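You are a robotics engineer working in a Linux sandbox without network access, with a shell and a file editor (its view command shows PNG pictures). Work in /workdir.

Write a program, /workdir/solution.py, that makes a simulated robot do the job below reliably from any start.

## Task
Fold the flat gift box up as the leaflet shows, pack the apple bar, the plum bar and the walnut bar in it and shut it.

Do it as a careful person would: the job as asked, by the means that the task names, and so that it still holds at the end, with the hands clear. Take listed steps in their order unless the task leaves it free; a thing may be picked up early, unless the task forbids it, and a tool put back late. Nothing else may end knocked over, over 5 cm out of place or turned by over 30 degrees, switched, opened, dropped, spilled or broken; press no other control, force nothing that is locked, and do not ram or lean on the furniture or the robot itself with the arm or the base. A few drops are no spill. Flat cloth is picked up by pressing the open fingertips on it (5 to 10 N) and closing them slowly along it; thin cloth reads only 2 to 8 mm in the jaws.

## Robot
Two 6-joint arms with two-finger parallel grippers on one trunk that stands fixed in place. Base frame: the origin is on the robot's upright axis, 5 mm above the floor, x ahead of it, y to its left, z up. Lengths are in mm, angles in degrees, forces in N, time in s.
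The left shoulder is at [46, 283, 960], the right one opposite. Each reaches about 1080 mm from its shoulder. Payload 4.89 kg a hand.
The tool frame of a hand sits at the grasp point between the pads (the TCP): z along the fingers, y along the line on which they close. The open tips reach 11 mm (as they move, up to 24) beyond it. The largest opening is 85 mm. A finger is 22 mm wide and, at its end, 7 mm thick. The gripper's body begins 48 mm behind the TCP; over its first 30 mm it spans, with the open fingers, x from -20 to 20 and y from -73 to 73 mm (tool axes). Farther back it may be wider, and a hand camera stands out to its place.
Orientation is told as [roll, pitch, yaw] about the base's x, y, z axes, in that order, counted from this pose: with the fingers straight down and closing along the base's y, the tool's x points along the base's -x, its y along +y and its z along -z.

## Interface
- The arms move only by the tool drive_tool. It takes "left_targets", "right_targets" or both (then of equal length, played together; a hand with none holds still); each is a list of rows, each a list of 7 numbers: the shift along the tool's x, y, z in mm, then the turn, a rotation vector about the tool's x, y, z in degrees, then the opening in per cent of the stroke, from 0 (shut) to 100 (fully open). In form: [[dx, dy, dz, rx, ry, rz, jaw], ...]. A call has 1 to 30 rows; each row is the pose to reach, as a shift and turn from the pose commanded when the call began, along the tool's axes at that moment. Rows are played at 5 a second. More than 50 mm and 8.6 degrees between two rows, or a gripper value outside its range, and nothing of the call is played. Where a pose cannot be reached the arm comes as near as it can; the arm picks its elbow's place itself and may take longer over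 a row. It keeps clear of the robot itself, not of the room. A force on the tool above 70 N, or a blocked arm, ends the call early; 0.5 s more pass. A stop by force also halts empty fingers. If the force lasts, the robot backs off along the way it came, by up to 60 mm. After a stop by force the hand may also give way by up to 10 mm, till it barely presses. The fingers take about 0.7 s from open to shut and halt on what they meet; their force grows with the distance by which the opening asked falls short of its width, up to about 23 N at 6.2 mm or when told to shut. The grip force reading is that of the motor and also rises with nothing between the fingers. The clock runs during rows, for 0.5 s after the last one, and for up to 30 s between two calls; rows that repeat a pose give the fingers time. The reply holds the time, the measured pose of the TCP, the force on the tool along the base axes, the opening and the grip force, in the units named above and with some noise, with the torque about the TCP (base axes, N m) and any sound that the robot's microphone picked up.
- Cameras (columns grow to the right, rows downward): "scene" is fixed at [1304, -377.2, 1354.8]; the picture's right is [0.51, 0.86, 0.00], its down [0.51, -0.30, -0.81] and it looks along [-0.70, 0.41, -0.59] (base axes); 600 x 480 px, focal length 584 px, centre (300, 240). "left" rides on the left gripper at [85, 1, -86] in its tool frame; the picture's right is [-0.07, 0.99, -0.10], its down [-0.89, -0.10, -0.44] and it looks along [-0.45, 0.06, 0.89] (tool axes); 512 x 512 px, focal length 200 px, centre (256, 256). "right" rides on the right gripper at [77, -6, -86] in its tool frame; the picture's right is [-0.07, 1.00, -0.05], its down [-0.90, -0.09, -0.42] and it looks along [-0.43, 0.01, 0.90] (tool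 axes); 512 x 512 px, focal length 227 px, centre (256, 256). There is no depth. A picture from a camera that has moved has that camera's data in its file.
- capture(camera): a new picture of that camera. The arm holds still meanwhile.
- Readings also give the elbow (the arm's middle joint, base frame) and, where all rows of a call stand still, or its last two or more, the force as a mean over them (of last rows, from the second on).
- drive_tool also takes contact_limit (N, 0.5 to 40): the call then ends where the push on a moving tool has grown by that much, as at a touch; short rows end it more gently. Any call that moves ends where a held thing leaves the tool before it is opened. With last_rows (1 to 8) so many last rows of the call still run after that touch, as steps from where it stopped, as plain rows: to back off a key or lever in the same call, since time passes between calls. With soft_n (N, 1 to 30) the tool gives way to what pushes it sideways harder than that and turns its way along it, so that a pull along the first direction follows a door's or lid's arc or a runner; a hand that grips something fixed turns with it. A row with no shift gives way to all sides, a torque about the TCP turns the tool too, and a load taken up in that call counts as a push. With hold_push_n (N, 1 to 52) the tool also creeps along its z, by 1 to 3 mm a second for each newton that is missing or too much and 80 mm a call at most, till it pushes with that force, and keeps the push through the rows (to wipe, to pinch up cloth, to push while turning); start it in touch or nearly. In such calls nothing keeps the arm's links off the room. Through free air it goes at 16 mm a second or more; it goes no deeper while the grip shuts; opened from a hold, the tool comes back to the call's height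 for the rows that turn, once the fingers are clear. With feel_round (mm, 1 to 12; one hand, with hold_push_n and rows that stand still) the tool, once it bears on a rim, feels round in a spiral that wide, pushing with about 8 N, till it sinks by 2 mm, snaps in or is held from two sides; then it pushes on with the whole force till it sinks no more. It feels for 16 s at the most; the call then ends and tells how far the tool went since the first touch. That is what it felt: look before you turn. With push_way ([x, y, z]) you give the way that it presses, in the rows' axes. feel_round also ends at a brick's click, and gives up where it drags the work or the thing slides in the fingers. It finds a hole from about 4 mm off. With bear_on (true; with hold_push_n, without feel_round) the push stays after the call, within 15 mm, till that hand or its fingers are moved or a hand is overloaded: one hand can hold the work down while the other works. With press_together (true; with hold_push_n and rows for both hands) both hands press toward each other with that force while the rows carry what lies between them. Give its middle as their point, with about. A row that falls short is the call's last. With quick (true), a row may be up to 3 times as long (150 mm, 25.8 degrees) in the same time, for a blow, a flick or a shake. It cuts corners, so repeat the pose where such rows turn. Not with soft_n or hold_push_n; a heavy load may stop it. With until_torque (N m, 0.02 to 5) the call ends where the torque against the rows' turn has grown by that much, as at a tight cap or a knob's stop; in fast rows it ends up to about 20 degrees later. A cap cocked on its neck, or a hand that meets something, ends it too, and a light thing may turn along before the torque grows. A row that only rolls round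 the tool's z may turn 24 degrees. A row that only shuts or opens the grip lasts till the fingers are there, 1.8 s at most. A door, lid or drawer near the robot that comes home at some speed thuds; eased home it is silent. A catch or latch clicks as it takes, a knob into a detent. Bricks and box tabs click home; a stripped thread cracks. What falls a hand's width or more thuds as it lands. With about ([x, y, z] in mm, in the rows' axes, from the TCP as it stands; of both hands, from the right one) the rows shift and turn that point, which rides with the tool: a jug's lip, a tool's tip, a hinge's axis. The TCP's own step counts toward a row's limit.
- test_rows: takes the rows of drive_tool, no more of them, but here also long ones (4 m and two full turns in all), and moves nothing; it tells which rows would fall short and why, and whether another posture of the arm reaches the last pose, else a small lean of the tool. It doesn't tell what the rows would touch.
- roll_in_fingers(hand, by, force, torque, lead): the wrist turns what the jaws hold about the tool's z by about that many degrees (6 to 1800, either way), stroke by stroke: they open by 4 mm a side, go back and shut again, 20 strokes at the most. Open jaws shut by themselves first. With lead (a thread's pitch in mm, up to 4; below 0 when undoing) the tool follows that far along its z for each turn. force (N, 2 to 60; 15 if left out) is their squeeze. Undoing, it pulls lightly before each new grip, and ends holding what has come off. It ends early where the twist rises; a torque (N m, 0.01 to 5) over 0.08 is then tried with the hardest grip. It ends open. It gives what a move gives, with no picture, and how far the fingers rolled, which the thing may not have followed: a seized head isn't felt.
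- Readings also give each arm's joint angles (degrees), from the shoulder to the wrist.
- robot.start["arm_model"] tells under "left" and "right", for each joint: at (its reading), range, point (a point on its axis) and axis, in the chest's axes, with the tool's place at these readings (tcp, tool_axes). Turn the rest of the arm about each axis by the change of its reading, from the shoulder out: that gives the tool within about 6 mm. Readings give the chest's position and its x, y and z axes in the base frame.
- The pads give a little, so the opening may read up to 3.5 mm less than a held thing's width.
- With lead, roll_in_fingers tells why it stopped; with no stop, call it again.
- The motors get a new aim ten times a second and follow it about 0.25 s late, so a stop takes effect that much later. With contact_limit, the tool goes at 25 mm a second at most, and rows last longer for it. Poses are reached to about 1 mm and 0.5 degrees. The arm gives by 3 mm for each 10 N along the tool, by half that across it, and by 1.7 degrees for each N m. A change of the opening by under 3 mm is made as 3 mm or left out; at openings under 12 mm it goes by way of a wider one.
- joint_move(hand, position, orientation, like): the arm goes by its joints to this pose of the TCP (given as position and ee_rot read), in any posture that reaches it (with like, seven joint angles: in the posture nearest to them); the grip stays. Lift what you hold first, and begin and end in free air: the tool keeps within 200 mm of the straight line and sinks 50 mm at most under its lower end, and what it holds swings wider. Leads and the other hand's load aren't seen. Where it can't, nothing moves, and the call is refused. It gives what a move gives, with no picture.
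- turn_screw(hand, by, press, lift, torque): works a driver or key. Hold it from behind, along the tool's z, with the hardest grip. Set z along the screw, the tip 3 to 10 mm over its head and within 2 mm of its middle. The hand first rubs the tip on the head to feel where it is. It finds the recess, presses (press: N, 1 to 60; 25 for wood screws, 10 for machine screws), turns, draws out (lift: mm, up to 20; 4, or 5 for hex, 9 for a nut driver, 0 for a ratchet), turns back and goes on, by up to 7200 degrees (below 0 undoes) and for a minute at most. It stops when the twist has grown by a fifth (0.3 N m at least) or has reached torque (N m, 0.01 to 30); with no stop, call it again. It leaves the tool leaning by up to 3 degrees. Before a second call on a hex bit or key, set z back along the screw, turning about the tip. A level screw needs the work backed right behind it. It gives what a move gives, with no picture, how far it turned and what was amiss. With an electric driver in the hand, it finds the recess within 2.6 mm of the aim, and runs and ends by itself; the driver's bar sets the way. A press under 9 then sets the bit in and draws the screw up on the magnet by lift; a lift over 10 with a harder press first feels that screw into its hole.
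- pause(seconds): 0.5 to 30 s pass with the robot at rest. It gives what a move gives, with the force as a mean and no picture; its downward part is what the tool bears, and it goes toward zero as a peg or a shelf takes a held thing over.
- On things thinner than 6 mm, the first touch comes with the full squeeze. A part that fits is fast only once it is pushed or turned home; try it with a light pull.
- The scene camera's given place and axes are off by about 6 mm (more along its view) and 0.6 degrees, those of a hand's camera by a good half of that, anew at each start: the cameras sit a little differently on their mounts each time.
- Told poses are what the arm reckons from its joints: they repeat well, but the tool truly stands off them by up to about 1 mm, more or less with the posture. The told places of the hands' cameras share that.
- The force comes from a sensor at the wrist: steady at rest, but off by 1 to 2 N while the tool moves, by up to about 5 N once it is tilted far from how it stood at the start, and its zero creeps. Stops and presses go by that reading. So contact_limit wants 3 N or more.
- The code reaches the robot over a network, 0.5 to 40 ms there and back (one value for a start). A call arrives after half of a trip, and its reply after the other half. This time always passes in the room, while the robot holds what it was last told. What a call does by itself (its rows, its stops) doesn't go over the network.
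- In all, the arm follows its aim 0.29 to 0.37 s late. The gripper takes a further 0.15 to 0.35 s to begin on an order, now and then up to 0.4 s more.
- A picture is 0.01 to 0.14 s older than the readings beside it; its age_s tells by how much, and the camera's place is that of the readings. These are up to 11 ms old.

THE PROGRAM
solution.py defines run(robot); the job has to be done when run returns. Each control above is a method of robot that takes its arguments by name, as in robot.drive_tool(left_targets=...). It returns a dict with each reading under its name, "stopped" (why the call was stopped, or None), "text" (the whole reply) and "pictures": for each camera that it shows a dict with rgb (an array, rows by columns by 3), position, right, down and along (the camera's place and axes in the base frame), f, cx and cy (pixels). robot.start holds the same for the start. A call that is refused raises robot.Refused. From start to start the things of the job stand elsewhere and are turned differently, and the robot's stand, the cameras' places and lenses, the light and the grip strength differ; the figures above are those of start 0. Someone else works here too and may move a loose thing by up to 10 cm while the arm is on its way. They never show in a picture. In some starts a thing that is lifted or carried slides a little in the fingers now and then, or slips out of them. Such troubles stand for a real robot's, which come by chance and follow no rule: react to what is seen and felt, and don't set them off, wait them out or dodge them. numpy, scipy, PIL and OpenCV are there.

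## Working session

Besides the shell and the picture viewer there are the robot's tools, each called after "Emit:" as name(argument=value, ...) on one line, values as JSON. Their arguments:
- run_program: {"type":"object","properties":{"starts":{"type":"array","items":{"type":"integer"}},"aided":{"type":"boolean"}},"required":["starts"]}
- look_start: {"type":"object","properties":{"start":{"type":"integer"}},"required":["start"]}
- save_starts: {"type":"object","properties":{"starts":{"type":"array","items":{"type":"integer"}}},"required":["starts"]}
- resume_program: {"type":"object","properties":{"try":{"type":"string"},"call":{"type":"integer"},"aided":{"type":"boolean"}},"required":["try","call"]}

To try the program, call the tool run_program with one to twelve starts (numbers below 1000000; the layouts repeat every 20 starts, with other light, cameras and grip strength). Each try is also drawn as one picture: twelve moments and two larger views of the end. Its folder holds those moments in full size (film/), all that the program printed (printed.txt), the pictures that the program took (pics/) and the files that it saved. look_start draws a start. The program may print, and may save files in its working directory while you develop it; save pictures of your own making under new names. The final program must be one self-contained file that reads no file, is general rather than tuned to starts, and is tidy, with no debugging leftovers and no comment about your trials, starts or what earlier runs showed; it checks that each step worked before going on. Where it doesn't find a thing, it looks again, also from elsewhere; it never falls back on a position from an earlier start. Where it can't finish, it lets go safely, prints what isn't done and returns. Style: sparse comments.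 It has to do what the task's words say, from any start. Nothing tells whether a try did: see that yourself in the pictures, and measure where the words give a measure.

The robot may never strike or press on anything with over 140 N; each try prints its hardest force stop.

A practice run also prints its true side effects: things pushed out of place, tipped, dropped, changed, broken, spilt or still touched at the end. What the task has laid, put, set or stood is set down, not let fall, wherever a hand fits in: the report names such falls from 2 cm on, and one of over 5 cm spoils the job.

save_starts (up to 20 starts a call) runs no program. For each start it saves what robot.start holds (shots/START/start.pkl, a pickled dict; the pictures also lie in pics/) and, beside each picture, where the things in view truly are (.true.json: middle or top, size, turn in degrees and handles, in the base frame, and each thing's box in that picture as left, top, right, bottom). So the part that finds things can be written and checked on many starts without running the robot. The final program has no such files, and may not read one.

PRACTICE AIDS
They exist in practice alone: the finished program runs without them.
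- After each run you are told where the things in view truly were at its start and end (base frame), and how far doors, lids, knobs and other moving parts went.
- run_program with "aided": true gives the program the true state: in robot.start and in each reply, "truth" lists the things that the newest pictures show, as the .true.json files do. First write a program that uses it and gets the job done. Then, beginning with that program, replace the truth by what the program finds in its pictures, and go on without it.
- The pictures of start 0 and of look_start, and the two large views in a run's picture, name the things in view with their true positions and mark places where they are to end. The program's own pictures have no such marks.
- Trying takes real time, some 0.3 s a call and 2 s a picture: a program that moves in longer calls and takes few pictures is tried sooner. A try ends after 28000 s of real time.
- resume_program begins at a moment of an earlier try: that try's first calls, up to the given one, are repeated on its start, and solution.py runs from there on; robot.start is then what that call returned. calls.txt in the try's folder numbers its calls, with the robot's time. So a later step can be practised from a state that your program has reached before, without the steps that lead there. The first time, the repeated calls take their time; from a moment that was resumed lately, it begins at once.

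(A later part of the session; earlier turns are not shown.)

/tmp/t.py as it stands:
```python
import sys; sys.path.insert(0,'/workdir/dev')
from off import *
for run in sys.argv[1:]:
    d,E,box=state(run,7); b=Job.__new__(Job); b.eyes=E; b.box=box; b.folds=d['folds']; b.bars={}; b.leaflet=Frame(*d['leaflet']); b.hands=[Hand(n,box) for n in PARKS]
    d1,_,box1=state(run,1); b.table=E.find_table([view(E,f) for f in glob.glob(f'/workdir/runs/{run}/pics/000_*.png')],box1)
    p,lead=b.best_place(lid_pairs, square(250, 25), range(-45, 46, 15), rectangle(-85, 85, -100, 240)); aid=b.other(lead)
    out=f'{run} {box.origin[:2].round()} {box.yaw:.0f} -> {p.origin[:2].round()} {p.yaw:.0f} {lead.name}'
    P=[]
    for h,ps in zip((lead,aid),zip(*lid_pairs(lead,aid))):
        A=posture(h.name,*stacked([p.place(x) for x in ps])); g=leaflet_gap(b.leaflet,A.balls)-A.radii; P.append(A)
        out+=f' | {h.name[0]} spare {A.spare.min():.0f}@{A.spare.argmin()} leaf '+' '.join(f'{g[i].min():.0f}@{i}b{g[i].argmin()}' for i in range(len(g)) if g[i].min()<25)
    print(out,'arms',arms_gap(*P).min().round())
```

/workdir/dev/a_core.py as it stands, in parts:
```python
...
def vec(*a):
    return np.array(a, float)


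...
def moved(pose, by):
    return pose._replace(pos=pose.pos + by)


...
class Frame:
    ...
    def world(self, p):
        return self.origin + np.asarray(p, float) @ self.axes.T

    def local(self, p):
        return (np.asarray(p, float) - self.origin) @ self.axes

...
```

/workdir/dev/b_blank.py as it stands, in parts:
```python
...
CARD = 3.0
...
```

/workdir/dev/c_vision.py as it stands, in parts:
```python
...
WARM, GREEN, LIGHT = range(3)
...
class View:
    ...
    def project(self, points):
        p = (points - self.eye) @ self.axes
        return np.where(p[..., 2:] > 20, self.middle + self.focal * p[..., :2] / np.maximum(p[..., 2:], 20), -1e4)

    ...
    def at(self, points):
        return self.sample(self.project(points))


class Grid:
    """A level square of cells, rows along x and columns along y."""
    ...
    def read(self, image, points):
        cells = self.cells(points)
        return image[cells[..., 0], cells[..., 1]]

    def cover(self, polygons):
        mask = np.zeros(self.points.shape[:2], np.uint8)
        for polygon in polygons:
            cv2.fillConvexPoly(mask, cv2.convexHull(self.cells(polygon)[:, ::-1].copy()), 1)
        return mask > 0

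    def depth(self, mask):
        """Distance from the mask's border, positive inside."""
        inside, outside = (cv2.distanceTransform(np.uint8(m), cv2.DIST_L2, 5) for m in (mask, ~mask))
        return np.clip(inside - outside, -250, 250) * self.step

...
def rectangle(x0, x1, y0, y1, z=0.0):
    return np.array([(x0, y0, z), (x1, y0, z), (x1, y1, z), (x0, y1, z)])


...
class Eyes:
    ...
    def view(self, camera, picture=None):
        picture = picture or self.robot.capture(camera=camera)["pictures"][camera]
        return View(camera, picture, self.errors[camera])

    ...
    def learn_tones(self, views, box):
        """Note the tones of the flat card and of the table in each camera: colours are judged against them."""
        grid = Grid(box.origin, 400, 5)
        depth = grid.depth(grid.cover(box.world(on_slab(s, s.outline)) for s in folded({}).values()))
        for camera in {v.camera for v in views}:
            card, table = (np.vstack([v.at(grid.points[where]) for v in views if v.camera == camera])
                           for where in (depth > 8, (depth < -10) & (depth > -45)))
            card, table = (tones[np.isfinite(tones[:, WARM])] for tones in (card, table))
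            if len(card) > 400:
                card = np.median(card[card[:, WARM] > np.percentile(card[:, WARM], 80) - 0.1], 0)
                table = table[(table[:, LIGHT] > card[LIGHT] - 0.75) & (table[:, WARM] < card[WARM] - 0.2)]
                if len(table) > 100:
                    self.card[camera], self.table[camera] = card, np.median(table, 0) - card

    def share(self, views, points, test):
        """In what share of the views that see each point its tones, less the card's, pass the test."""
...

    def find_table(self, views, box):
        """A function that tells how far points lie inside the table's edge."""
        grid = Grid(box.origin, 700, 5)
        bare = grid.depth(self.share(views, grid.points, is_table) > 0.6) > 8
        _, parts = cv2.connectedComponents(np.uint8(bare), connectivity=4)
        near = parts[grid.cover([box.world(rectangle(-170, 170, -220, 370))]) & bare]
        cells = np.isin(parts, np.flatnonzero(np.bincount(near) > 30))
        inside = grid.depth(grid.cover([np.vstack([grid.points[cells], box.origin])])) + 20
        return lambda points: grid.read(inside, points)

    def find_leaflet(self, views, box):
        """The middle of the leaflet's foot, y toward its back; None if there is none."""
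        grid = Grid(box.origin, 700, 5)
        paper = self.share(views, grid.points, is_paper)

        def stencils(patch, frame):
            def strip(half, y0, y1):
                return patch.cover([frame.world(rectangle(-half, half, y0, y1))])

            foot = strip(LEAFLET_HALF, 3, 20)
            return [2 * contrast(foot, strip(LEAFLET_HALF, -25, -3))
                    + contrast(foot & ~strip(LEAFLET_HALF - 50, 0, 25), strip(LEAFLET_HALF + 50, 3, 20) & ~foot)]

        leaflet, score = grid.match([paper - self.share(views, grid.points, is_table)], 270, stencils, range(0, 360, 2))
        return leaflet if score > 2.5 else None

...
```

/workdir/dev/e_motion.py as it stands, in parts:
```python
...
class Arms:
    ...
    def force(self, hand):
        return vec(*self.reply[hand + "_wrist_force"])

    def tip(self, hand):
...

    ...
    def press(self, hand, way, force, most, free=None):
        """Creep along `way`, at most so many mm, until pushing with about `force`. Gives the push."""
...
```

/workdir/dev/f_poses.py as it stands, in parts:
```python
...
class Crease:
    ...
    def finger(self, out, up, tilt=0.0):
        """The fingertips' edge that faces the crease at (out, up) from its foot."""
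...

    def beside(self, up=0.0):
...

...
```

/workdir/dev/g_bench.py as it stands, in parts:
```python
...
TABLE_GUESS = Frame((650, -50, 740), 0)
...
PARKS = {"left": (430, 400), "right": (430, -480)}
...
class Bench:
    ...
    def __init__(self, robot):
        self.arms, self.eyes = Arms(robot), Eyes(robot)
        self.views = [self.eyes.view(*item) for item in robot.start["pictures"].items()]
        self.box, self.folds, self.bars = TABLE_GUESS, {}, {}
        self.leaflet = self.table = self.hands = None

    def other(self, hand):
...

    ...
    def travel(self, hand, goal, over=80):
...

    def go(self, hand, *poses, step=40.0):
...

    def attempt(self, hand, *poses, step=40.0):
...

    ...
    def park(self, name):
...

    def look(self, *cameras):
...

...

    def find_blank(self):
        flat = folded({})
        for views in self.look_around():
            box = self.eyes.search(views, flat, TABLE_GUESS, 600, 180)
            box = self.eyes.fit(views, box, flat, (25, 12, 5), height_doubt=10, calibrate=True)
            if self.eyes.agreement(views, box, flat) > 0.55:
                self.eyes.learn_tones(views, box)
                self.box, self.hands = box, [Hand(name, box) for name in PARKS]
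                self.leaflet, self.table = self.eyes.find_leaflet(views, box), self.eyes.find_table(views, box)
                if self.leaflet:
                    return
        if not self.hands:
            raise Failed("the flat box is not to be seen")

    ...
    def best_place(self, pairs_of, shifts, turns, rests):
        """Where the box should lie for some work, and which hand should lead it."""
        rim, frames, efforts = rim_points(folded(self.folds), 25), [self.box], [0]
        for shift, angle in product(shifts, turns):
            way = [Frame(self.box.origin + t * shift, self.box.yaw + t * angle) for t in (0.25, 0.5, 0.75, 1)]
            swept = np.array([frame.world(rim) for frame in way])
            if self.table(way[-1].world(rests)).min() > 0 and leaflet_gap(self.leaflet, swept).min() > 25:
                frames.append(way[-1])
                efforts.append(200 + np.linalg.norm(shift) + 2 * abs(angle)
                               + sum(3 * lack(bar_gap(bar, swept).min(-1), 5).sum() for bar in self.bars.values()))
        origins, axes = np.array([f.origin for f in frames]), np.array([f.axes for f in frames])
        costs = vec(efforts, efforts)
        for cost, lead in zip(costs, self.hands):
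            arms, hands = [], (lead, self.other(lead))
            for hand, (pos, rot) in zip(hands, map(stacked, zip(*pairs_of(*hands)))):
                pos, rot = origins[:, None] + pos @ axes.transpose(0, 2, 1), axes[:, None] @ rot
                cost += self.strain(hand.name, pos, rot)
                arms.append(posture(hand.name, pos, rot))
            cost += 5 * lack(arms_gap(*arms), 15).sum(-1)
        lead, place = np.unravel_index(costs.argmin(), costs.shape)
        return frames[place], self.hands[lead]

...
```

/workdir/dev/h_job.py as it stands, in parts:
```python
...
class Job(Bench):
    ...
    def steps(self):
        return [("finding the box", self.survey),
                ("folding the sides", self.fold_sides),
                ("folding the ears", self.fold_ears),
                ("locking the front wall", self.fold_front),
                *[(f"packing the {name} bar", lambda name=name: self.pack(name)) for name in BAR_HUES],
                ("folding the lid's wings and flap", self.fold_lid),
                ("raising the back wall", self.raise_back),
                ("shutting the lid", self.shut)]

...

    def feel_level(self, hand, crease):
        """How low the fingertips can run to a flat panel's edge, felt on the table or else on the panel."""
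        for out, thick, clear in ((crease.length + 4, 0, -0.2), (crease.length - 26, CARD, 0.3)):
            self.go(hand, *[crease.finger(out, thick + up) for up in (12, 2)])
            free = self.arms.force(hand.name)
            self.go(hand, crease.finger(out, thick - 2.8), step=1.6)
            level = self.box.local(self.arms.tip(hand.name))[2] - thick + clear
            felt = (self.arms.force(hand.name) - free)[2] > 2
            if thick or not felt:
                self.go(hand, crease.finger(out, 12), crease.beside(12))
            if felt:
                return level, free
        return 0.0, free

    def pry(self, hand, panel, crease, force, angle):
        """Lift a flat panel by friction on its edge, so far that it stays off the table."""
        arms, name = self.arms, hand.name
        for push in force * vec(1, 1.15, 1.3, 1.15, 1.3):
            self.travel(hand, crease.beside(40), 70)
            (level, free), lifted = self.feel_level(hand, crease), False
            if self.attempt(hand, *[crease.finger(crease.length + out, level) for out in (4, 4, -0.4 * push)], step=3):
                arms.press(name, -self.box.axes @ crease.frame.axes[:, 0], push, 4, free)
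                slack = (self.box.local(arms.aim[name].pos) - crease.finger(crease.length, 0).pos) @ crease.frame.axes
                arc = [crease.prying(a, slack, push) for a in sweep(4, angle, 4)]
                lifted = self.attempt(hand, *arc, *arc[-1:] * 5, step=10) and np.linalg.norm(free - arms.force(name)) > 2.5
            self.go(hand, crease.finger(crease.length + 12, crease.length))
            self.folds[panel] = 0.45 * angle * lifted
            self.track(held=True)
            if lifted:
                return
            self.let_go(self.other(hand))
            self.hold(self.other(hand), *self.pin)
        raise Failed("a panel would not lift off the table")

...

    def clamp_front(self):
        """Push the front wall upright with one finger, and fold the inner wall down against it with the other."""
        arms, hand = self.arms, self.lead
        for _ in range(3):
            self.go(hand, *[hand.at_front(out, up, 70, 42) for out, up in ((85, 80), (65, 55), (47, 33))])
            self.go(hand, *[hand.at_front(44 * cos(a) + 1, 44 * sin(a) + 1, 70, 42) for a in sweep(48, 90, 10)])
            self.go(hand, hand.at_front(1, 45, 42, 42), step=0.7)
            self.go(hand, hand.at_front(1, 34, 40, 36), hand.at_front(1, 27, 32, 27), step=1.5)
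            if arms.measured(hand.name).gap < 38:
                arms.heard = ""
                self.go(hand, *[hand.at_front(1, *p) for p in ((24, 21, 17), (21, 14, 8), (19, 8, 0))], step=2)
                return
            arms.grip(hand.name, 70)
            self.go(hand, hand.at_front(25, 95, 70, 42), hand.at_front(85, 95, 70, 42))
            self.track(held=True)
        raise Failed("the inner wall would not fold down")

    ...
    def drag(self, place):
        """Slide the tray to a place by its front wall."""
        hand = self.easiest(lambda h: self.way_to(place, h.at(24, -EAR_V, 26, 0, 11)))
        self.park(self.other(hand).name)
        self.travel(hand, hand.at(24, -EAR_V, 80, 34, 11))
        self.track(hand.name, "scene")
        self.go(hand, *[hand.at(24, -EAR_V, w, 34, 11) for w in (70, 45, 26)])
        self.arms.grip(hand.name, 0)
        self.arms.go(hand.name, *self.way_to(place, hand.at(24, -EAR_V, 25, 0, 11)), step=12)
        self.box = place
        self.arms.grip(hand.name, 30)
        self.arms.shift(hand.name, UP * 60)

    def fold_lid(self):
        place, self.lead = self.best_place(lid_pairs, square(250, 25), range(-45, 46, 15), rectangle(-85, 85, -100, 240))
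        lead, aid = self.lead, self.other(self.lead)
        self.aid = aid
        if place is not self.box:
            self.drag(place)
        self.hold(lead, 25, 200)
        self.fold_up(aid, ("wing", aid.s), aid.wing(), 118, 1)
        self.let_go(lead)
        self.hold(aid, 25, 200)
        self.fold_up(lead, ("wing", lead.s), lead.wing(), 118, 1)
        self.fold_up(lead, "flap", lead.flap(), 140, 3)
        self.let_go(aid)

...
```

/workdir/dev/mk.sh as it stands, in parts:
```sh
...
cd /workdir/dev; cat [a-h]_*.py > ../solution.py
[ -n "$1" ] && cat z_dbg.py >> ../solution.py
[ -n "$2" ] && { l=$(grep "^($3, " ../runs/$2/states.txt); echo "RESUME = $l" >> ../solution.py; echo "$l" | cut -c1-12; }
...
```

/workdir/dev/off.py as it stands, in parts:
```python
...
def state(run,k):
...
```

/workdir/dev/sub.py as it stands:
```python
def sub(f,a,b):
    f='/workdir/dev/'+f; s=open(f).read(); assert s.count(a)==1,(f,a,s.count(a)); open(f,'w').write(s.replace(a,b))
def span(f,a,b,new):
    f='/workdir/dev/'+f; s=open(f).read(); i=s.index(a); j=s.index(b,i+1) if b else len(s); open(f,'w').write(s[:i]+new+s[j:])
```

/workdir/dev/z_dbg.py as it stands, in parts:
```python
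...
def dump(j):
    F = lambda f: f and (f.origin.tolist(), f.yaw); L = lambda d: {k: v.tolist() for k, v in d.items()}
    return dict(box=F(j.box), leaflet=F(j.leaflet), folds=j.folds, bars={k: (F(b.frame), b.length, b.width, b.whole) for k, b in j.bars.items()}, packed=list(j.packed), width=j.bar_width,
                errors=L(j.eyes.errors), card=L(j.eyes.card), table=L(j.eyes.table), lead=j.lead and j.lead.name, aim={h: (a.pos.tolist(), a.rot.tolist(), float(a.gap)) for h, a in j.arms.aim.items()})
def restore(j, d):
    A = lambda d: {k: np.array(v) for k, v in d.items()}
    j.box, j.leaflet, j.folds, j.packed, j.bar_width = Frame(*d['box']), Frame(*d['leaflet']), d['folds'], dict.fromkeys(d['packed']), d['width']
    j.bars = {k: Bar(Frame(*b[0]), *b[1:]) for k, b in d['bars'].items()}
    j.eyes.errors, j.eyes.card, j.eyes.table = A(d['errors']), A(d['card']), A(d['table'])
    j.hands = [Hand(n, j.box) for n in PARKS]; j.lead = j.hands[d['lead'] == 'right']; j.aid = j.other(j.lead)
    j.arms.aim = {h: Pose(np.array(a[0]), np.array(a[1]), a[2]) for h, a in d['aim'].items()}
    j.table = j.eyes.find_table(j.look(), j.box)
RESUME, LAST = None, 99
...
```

View /tmp/m.png

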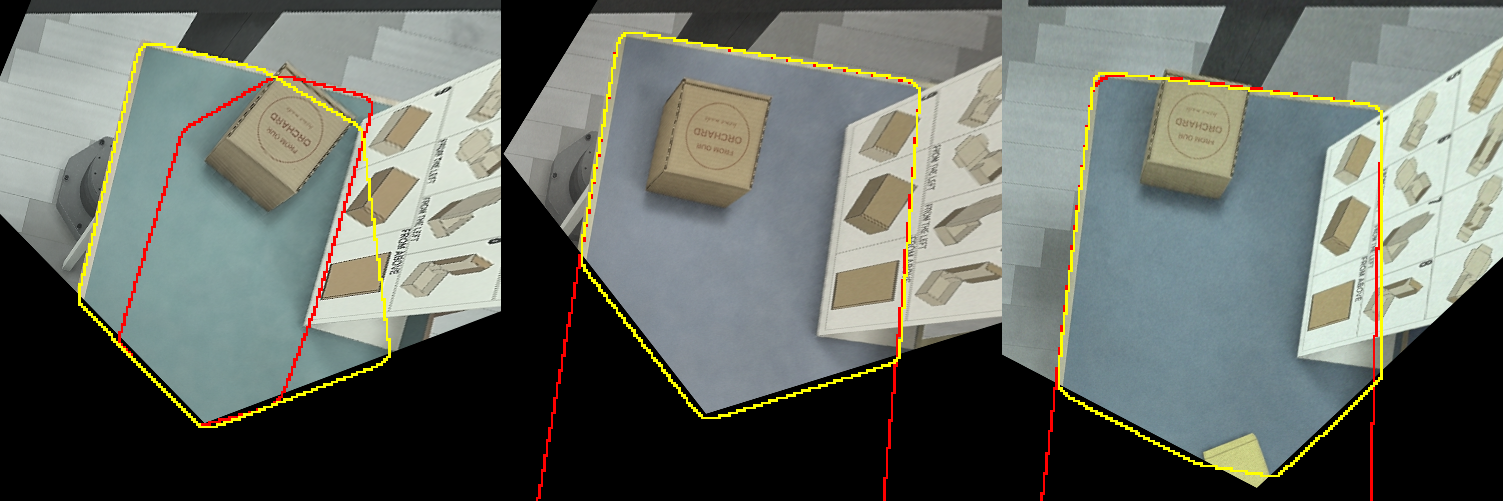

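```bash
cd /workdir/dev; python3 - <<'E'
from sub import *
span('c_vision.py','    def find_table(','    def find_leaflet(','''    def bare_table(self, views, box):
        """The corners of what the views show of the table round the box."""
        grid = Grid(box.origin, 700, 5)
        bare = grid.depth(self.share(views, grid.points, is_table) > 0.6) > 8
        _, parts = cv2.connectedComponents(np.uint8(bare), connectivity=4)
        near = parts[grid.cover([box.world(rectangle(-170, 170, -220, 370))]) & bare]
        points = np.vstack([grid.points[np.isin(parts, np.flatnonzero(np.bincount(near) > 30))], box.origin])
        return points[cv2.convexHull(np.float32(points[:, :2]), returnPoints=False).ravel()]

''')
sub('g_bench.py','''                self.leaflet, self.table = self.eyes.find_leaflet(views, box), self.eyes.find_table(views, box)
''','''                self.leaflet = self.eyes.find_leaflet(views, box)
                self.map_table()
''')
sub('g_bench.py','''        self.box, self.folds, self.bars = TABLE_GUESS, {}, {}
''','''        self.box, self.folds, self.bars, self.table_corners = TABLE_GUESS, {}, {}, []
''')
sub('g_bench.py','''    def find_blank(self):''','''    def map_table(self):
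        """Add the newest pictures to self.table, which tells how far points lie inside the table's edge."""
        self.table_corners += list(self.eyes.bare_table(self.views, self.box))
        grid = Grid(self.box.origin, 700, 5)
        inside = grid.depth(grid.cover([np.array(self.table_corners)])) + 20
        self.table = lambda points: grid.read(inside, points)

    def find_blank(self):''')
sub('g_bench.py','''        rim, frames, efforts =''','''        self.map_table()
        rim, frames, efforts =''')
sub('h_job.py','''    def fold_lid(self):
''','''    def fold_lid(self):
        for name in PARKS:
            self.park(name)
        self.look()
''')
sub('h_job.py','''        self.park(self.other(hand).name)
        self.travel(hand, hand.at(24''','''        self.travel(hand, hand.at(24''')
sub('z_dbg.py',"j.table = j.eyes.find_table(j.look(), j.box)","j.table_corners = d.get('corners', []); j.look(); j.map_table()")
sub('z_dbg.py',"packed=list(j.packed),","packed=list(j.packed), corners=np.round(j.table_corners).tolist(),")
E
rm -rf __pycache__; sed -i "s/b.table=E.find_table(\(.*\),box1)/b.table_corners=list(E.bare_table(\1,box1)); b.views=[view(E,f) for f in sorted(glob.glob(f'\/workdir\/runs\/{run}\/pics\/*.png'))[-2:]]/" /tmp/t.py; python3 /tmp/t.py 039_start{28,31,32} 038_start5 034_start8; cat > /tmp/t2.py <<'E'
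import sys; sys.path.insert(0,'/workdir/dev')
from off import *
out=[]
for run in sys.argv[1:]:
    run=os.path.basename(run); d1,E,box=state(run,1); fs=sorted(glob.glob(f'/workdir/runs/{run}/pics/*.png'))
    sc=[i for i,f in enumerate(fs) if 'scene' in f]
    sets=[[view(E,f) for f in q] for q in (fs[:3],fs[sc[1]-2:sc[1]+1],fs[-2:])]
    g=Grid((650,-100,box.origin[2]),560,4); rgb=cv2.remap(sets[2][0].rgb,np.float32(sets[2][0].project(g.points)),None,cv2.INTER_LINEAR)
    for vs,c in zip(sets,((255,0,0),(0,255,0),(255,255,0))):
        t=g.depth(g.cover([E.bare_table(vs,box)]))+20; rgb[np.abs(t)<3]=c
    out.append(rgb)
while len(out)%6: out.append(out[0]*0)
os.remove('/tmp/m.png'); Image.fromarray(np.vstack([np.hstack(out[i:i+6]) for i in range(0,len(out),6)])).save('/tmp/m.png')
E
python3 /tmp/t2.py ../runs/039* ../runs/038* ../runs/034_start{15,16,18,6}
```

```text
039_start28 [ 560. -201.] -98 -> [460. -51.] -128 right | r spare 95@13 leaf  | l spare 87@1 leaf 23@0b23 11@2b23 11@3b23 21@4b42 5@5b42 5@6b42 5@7b42 -11@8b42 -0@9b42 8@10b42 1@13b22 22@14b23 20@15b23 4@16b23 arms 16.0
039_start31 [ 553. -311.] -101 -> [ 428. -261.] -101 right | r spare 45@13 leaf  | l spare 43@1 leaf  arms 8.0
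039_start32 [ 568. -250.] -110 -> [ 493. -225.] -95 right | r spare 121@4 leaf  | l spare 41@1 leaf 25@2b17 25@3b17 21@13b23 arms 7.0
038_start5 [ 622. -263.] -86 -> [ 447. -238.] -101 right | r spare 67@13 leaf  | l spare 43@1 leaf  arms 12.0
034_start8 [ 539. -165.] -106 -> [439. -65.] -136 right | r spare 63@13 leaf  | l spare 81@1 leaf 15@5b42 15@6b42 15@7b42 1@8b42 2@9b22 21@10b23 2@13b22 16@16b23 arms 16.0
```

View /tmp/m.png

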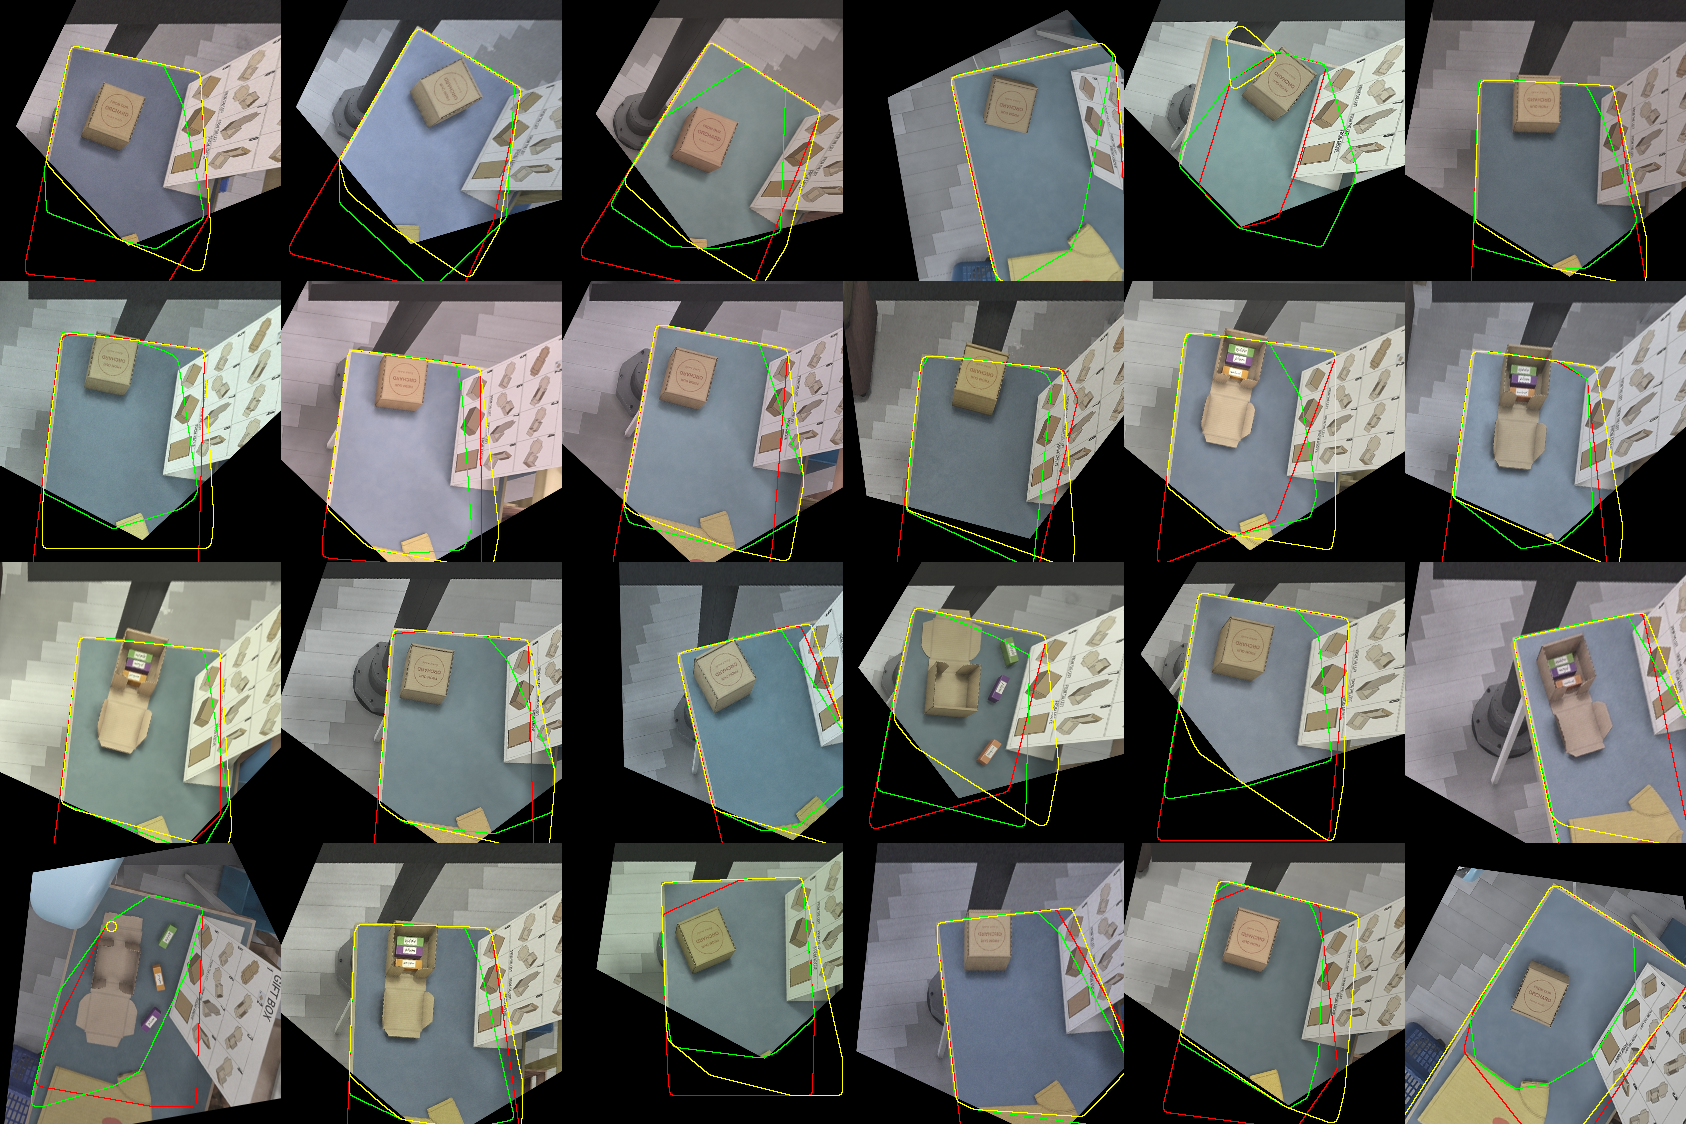

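```bash
cd /workdir/dev; python3 - <<'E'
from sub import *
sub('c_vision.py','''                if len(table) > 100:
''','''                if len(table) > 100:
                    table = table[table[:, WARM] < np.percentile(table[:, WARM], 15) + 0.08]
''')
sub('c_vision.py','(depth < -10) & (depth > -45)))','(depth < -10) & (depth > -70)))')
E
rm -rf __pycache__; cat > /tmp/t3.py <<'E'
import sys; sys.path.insert(0,'/workdir/dev')
from off import *
for run in sys.argv[1:]:
    run=os.path.basename(run); d1,E,box=state(run,1); fs=sorted(glob.glob(f'/workdir/runs/{run}/pics/*.png'))
    sc=[i for i,f in enumerate(fs) if 'scene' in f]
    F=lambda:' '.join('%d,%d,%d'%tuple(E.table[c]*100) for c in ('scene','left','right'))
    a=F(); E.learn_tones([view(E,f) for f in fs[3:sc[1]+1]],box); print(run[4:],a,' | ',F())
E
python3 /tmp/t3.py ../runs/039_start{28,31,22,23} ../runs/038_start{8,5,11,19} ../runs/034_start{15,8}
```

```text
start28 -38,3,-6 -40,2,-3 -23,-2,-2  |  -38,3,-7 -42,3,-6 -38,4,0
start31 -43,-4,-15 -40,-2,-17 -39,-3,-17  |  -44,-4,-14 -40,-1,-17 -41,-3,-17
start22 -48,-7,-20 -47,-5,-18 -49,-8,-20  |  -48,-8,-21 -46,-5,-19 -50,-8,-20
start23 -44,-6,-9 -45,-5,-11 -47,-5,-7  |  -44,-6,-6 -46,-5,-15 -47,-5,-7
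start8 -35,2,-29 -38,1,-28 -24,-1,-24  |  -37,3,-27 -39,2,-33 -41,1,-26
start5 -40,-6,-5 -44,-6,-1 -44,-5,-9  |  -41,-6,-4 -44,-7,-1 -45,-5,-9
start11 -44,-3,-23 -43,-2,-21 -43,-1,-22  |  -45,-3,-23 -43,-3,-21 -45,-2,-24
start19 -47,1,-26 -40,3,-25 -52,1,-29  |  -47,1,-26 -40,3,-27 -52,1,-30
start15 -45,-9,-17 -43,-7,-12 -43,-6,-17  |  -45,-9,-19 -44,-8,-17 -44,-6,-23
start8 -35,2,-29 -38,1,-28 -24,-1,-24  |  -37,3,-27 -39,2,-33 -40,1,-27
```

```bash
cd /workdir/dev; python3 - <<'E'
from sub import *
span('h_job.py','    def feel_level(','    def pry(','''    def approach(self, hand, crease):
        """A way to a flat panel's edge right at the table, whose height is felt beside the panel or else on it."""
        for out, thick in ((crease.length + 4, 0), (crease.length - 26, CARD)):
            self.go(hand, *[crease.finger(out, thick + up) for up in (12, 2)])
            free = self.arms.force(hand.name)
            self.go(hand, crease.finger(out, thick - 2.8), step=1.6)
            level = self.box.local(self.arms.tip(hand.name))[2] - thick - 0.4
            felt = (self.arms.force(hand.name) - free)[2] > 2
            if thick or not felt:
                self.go(hand, crease.finger(out, 12), crease.beside(12))
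            if felt:
                break
        high = level + thick / 2
        return [crease.finger(crease.length + out, up) for out, up in ((4, high), (4, high), (-1, high), (-1, level))], free

''')
sub('h_job.py','''        arms, name = self.arms, hand.name
        for push in force * vec(1, 1.15, 1.3, 1.15, 1.3):
            self.travel(hand, crease.beside(40), 70)
            (level, free), lifted = self.feel_level(hand, crease), False
            if self.attempt(hand, *[crease.finger(crease.length + out, level) for out in (4, 4, -0.4 * push)], step=3):
                arms.press(name, -self.box.axes @ crease.frame.axes[:, 0], push, 4, free)
''','''        arms, name = self.arms, hand.name
        for push in force * vec(1, 1.15, 1.3, 1.15, 1.3):
            self.travel(hand, crease.beside(40), 70)
            way, free = self.approach(hand, crease)
            lifted, inward = False, -crease.frame.axes[:, 0]
            if self.attempt(hand, *way, moved(way[-1], inward * 0.36 * push), step=3):
                arms.press(name, self.box.axes @ inward, push, 4, free)
''')
E
rm -rf __pycache__; sed -i "s/d1,_,box1=state(run,1); /d1,_,box1=state(run,1); E.learn_tones([view(E,f) for f in sorted(glob.glob(f'\/workdir\/runs\/{run}\/pics\/*.png'))[3:12]],box1); /" /tmp/t.py;  python3 /tmp/t.py 039_start28 034_start8; cd ..; for s in 31 23 22 33 29; do echo == $s; sed -n '/^STEP 3/,/^STEP 4/p' runs/039_start$s/log.txt | grep -E "clamp_front|fold_front" | tail -n +4 | sed 's/stops so far[^N]*N//; s/fold_front//; s/clamp_front/c/' | cut -c1-150; done
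```

```text
039_start28 [ 560. -201.] -98 -> [ 435. -201.] -98 right | r spare 66@13 leaf  | l spare 50@4 leaf  arms 15.0
034_start8 [ 539. -165.] -106 -> [ 439. -215.] -106 right | r spare 42@13 leaf  | l spare 48@1 leaf  arms 16.0
== 31
191 c 275s l(-24.3,-72.4,35.6) F(0.8,-0.0,3.7) g32 | WT=14 IW=107 
192 c 278s l(-23.6,-79.9,25.9) F(-1.0,2.9,11.5) g12 | WT=44 IW=127 FW=91 
194  282s r(47.8,-84.6,66.3) F(2.0,0.9,1.1) | WT=55 IW=122 
195  283s r(47.9,-84.7,63.4) F(1.9,0.8,0.9) | 
196  284s r(48.1,-83.8,60.4) F(1.6,1.1,1.0) | WT=57 
197  284s r(48.1,-83.8,58.2) F(0.8,1.2,3.7) | IW=120 
198  285s r(48.1,-83.8,57.8) F(1.4,1.1,6.2) | WT=59 
199  286s r(47.9,-83.1,56.4) F(0.4,0.8,17.1) | WT=64 IW=116 
200  287s r(48.1,-82.6,55.6) F(-0.8,-1.2,31.4) | WT=80 IW=101 
201  288s r(48.0,-82.3,55.4) F(-1.0,-2.5,45.9) | heard: click, click 
202  290s l(-24.0,-81.4,21.1) F(-0.3,-0.4,0.4) g30 | WT=81 IW=99 
203  292s l(-24.0,-81.4,21.0) F(-0.2,-0.4,0.1) g30 r(48.1,-82.1,55.3) F(-1.0,-1.8,45.9) | WT=82 IW=98 
204  294s r(47.7,-84.4,89.2) F(1.8,1.3,0.4) | WT=81 FW=90 
205  295s l(-24.6,-82.9,79.4) F(0.1,0.1,0.1) g30 | 
== 23
147 c 256s l(-24.3,-73.1,37.4) F(0.1,-1.2,2.8) g33 | WT=7 IW=110 stopped in row 14 (left hand): the held thing left the tool; the commanded pose is no
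148 c 257s l(-24.2,-73.3,35.8) F(-0.4,-1.0,3.8) g33 r(25.1,34.7,7.4) F(6.3,0.6,42.5) g22 | IW=112
149 c 260s l(-24.2,-81.5,25.7) F(2.5,2.5,14.1) g12 | WT=47 IW=125 LS=89
151  264s r(47.4,-83.2,63.5) F(1.3,-0.3,0.7) | WT=56 IW=121
152  265s r(47.8,-83.3,60.9) F(1.2,0.1,0.9) |
153  266s r(47.7,-83.2,58.9) F(1.0,0.0,3.5) | WT=57
154  267s r(47.6,-83.4,58.2) F(1.8,0.1,6.4) | IW=120
155  268s r(47.6,-83.4,58.2) F(2.1,0.6,7.7) | WT=59
156  269s r(47.5,-83.3,57.3) F(3.5,0.8,17.1) | WT=65 IW=114
157  270s r(47.7,-83.4,56.1) F(4.8,1.6,28.1) | WT=79 IW=101
158  272s r(47.7,-83.3,56.0) F(7.7,1.5,41.6) | WT=80 IW=100 heard: click, click
159  273s l(-23.8,-83.1,20.3) F(0.4,-0.2,-0.1) g30 | WT=83 IW=97 FW=90
160  276s l(-23.9,-83.2,20.3) F(0.1,0.0,0.1) g30 r(47.4,-83.4,55.8) F(7.0,1.9,41.4) | WT=84
161  277s r(47.6,-83.4,88.7) F(1.2,-0.4,-0.1) | WT=83
162  278s l(-24.0,-83.0,79.7) F(0.7,0.2,-0.5) g30 |
== 22
168 c 270s r(-23.8,-73.2,36.6) F(-3.0,0.4,2.2) g33 | WT=8 IW=111
169 c 274s r(-23.8,-81.4,25.6) F(-1.3,8.3,12.4) g9 | WT=56 IW=122 FW=91
171  279s l(47.0,-83.2,64.7) F(-0.5,-0.6,-1.0) |
172  280s l(47.1,-83.5,61.8) F(-0.5,-0.9,-1.1) |
173  281s l(47.1,-83.3,58.9) F(-0.6,-0.3,-0.2) |
174  282s l(47.1,-83.3,58.5) F(-0.7,0.0,3.8) | WT=60
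175  282s l(47.1,-83.3,58.4) F(-0.4,0.1,4.6) |
176  283s l(47.2,-83.3,58.4) F(-0.7,0.1,6.8) | IW=119
177  284s l(47.1,-83.1,58.5) F(0.2,1.6,13.2) |
178  285s l(47.1,-83.1,58.2) F(0.2,2.3,16.4) | WT=64 IW=116
179  286s l(47.2,-83.1,56.1) F(1.6,4.9,22.9) | WT=79 IW=101 FW=90
180  287s l(47.1,-83.3,56.0) F(1.9,5.4,27.1) |
181  289s l(46.8,-83.9,55.8) F(3.2,8.1,37.5) | WT=80 IW=100 BW=-1 heard: click, click
182  291s r(-24.2,-84.5,21.6) F(-0.3,0.4,-0.7) g30 | B(0,-1,6,-1d,tilt2) WT=82 IW=97
183  294s l(46.6,-85.8,55.6) F(0.8,2.4,35.9) r(-24.3,-84.6,21.5) F(-0.3,0.2,-0.8) g30 | WT=84 IW=95
184  295s l(47.0,-82.6,83.3) F(-0.7,-0.7,-1.2) | B(1,-1,2,-1d)
185  296s r(-24.3,-83.8,80.0) F(-0.1,0.2,-1.1) g30 |
== 33
149 c 253s r(24.6,-73.1,36.5) F(-1.5,-1.6,2.2) g32 | WT=14 IW=107 stopped in row 14 (right hand): the held thing left the tool; the commanded pose is 
150 c 254s l(-25.0,35.4,7.1) F(0.6,-1.7,37.2) g21 r(24.4,-73.5,35.7) F(0.7,-0.0,3.6) g31 | IW=108 FW=90
151 c 258s r(23.7,-81.1,24.5) F(0.6,7.0,10.6) g11 | WT=50 IW=124 FW=91
153  262s l(-48.2,-82.7,63.5) F(-0.5,-0.5,0.2) | WT=57 IW=120
154  263s l(-48.0,-82.7,60.3) F(-0.5,-0.9,0.5) |
155  264s l(-48.0,-82.9,58.8) F(0.3,-0.9,3.8) |
156  265s l(-48.1,-82.8,58.6) F(0.5,-1.9,7.2) | WT=58
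157  266s l(-48.2,-81.9,57.6) F(1.3,-2.2,14.5) | WT=68 IW=112
158  266s l(-48.1,-81.8,56.7) F(1.6,-1.1,16.7) | WT=75 IW=105
159  268s l(-48.3,-81.0,55.8) F(2.5,-3.1,27.4) | WT=80 IW=101 heard: click, click
160  269s r(23.9,-83.5,20.2) F(-0.4,0.3,-0.2) g30 |
161  270s l(-48.3,-80.9,54.6) F(3.4,-4.2,39.6) | WT=94 IW=87
162  273s l(-48.3,-80.8,54.6) F(3.6,-4.9,39.6) r(24.0,-83.6,20.3) F(-0.2,0.5,-0.3) g30 |
163  274s l(-48.6,-83.3,86.7) F(-0.1,-0.8,-0.2) | B(-0,-1,2,-0d) WT=92 FW=89
164  275s r(23.7,-83.4,79.7) F(-0.1,0.0,-0.8) g30 |
== 29
154 c 251s l(-24.4,-73.7,36.2) F(-0.7,-1.3,3.1) g33 | WT=13 IW=108 FW=87
155 c 254s l(-23.7,-80.5,27.4) F(-3.4,3.4,12.7) g12 | WT=43 IW=127 FW=91
157  258s r(48.1,-83.5,64.9) F(0.0,0.0,0.8) | WT=56 IW=122
158  259s r(47.9,-83.8,61.7) F(0.8,-0.3,0.7) | WT=56 LS=90
159  259s r(48.1,-83.4,58.9) F(0.3,-0.2,1.1) | IW=121
160  260s r(47.8,-83.6,57.7) F(0.4,-1.2,5.4) | WT=58
161  261s r(47.8,-83.5,57.4) F(0.1,-1.7,7.5) | WT=60 IW=120
162  262s r(47.9,-83.1,56.5) F(-0.3,-3.0,16.7) | WT=67 IW=113
163  263s r(48.0,-82.8,56.1) F(-0.4,-4.3,20.2) | WT=74 IW=106
164  264s r(47.9,-82.5,55.6) F(-1.8,-3.3,28.9) | WT=80 IW=101 heard: click, click
165  266s l(-23.1,-82.2,21.1) F(-0.6,-1.3,0.2) g30 |
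166  267s r(47.9,-82.1,55.1) F(-2.4,-6.1,42.8) | WT=87 IW=93
167  270s l(-23.2,-82.5,21.3) F(-0.8,-0.9,0.1) g30 r(48.0,-82.1,55.0) F(-2.4,-5.7,42.8) | WT=88
168  271s r(47.8,-83.4,88.2) F(0.0,-0.4,-0.4) | WT=87 FW=89
169  273s l(-24.1,-84.1,80.3) F(-0.7,-0.0,-0.3) g30 |
```

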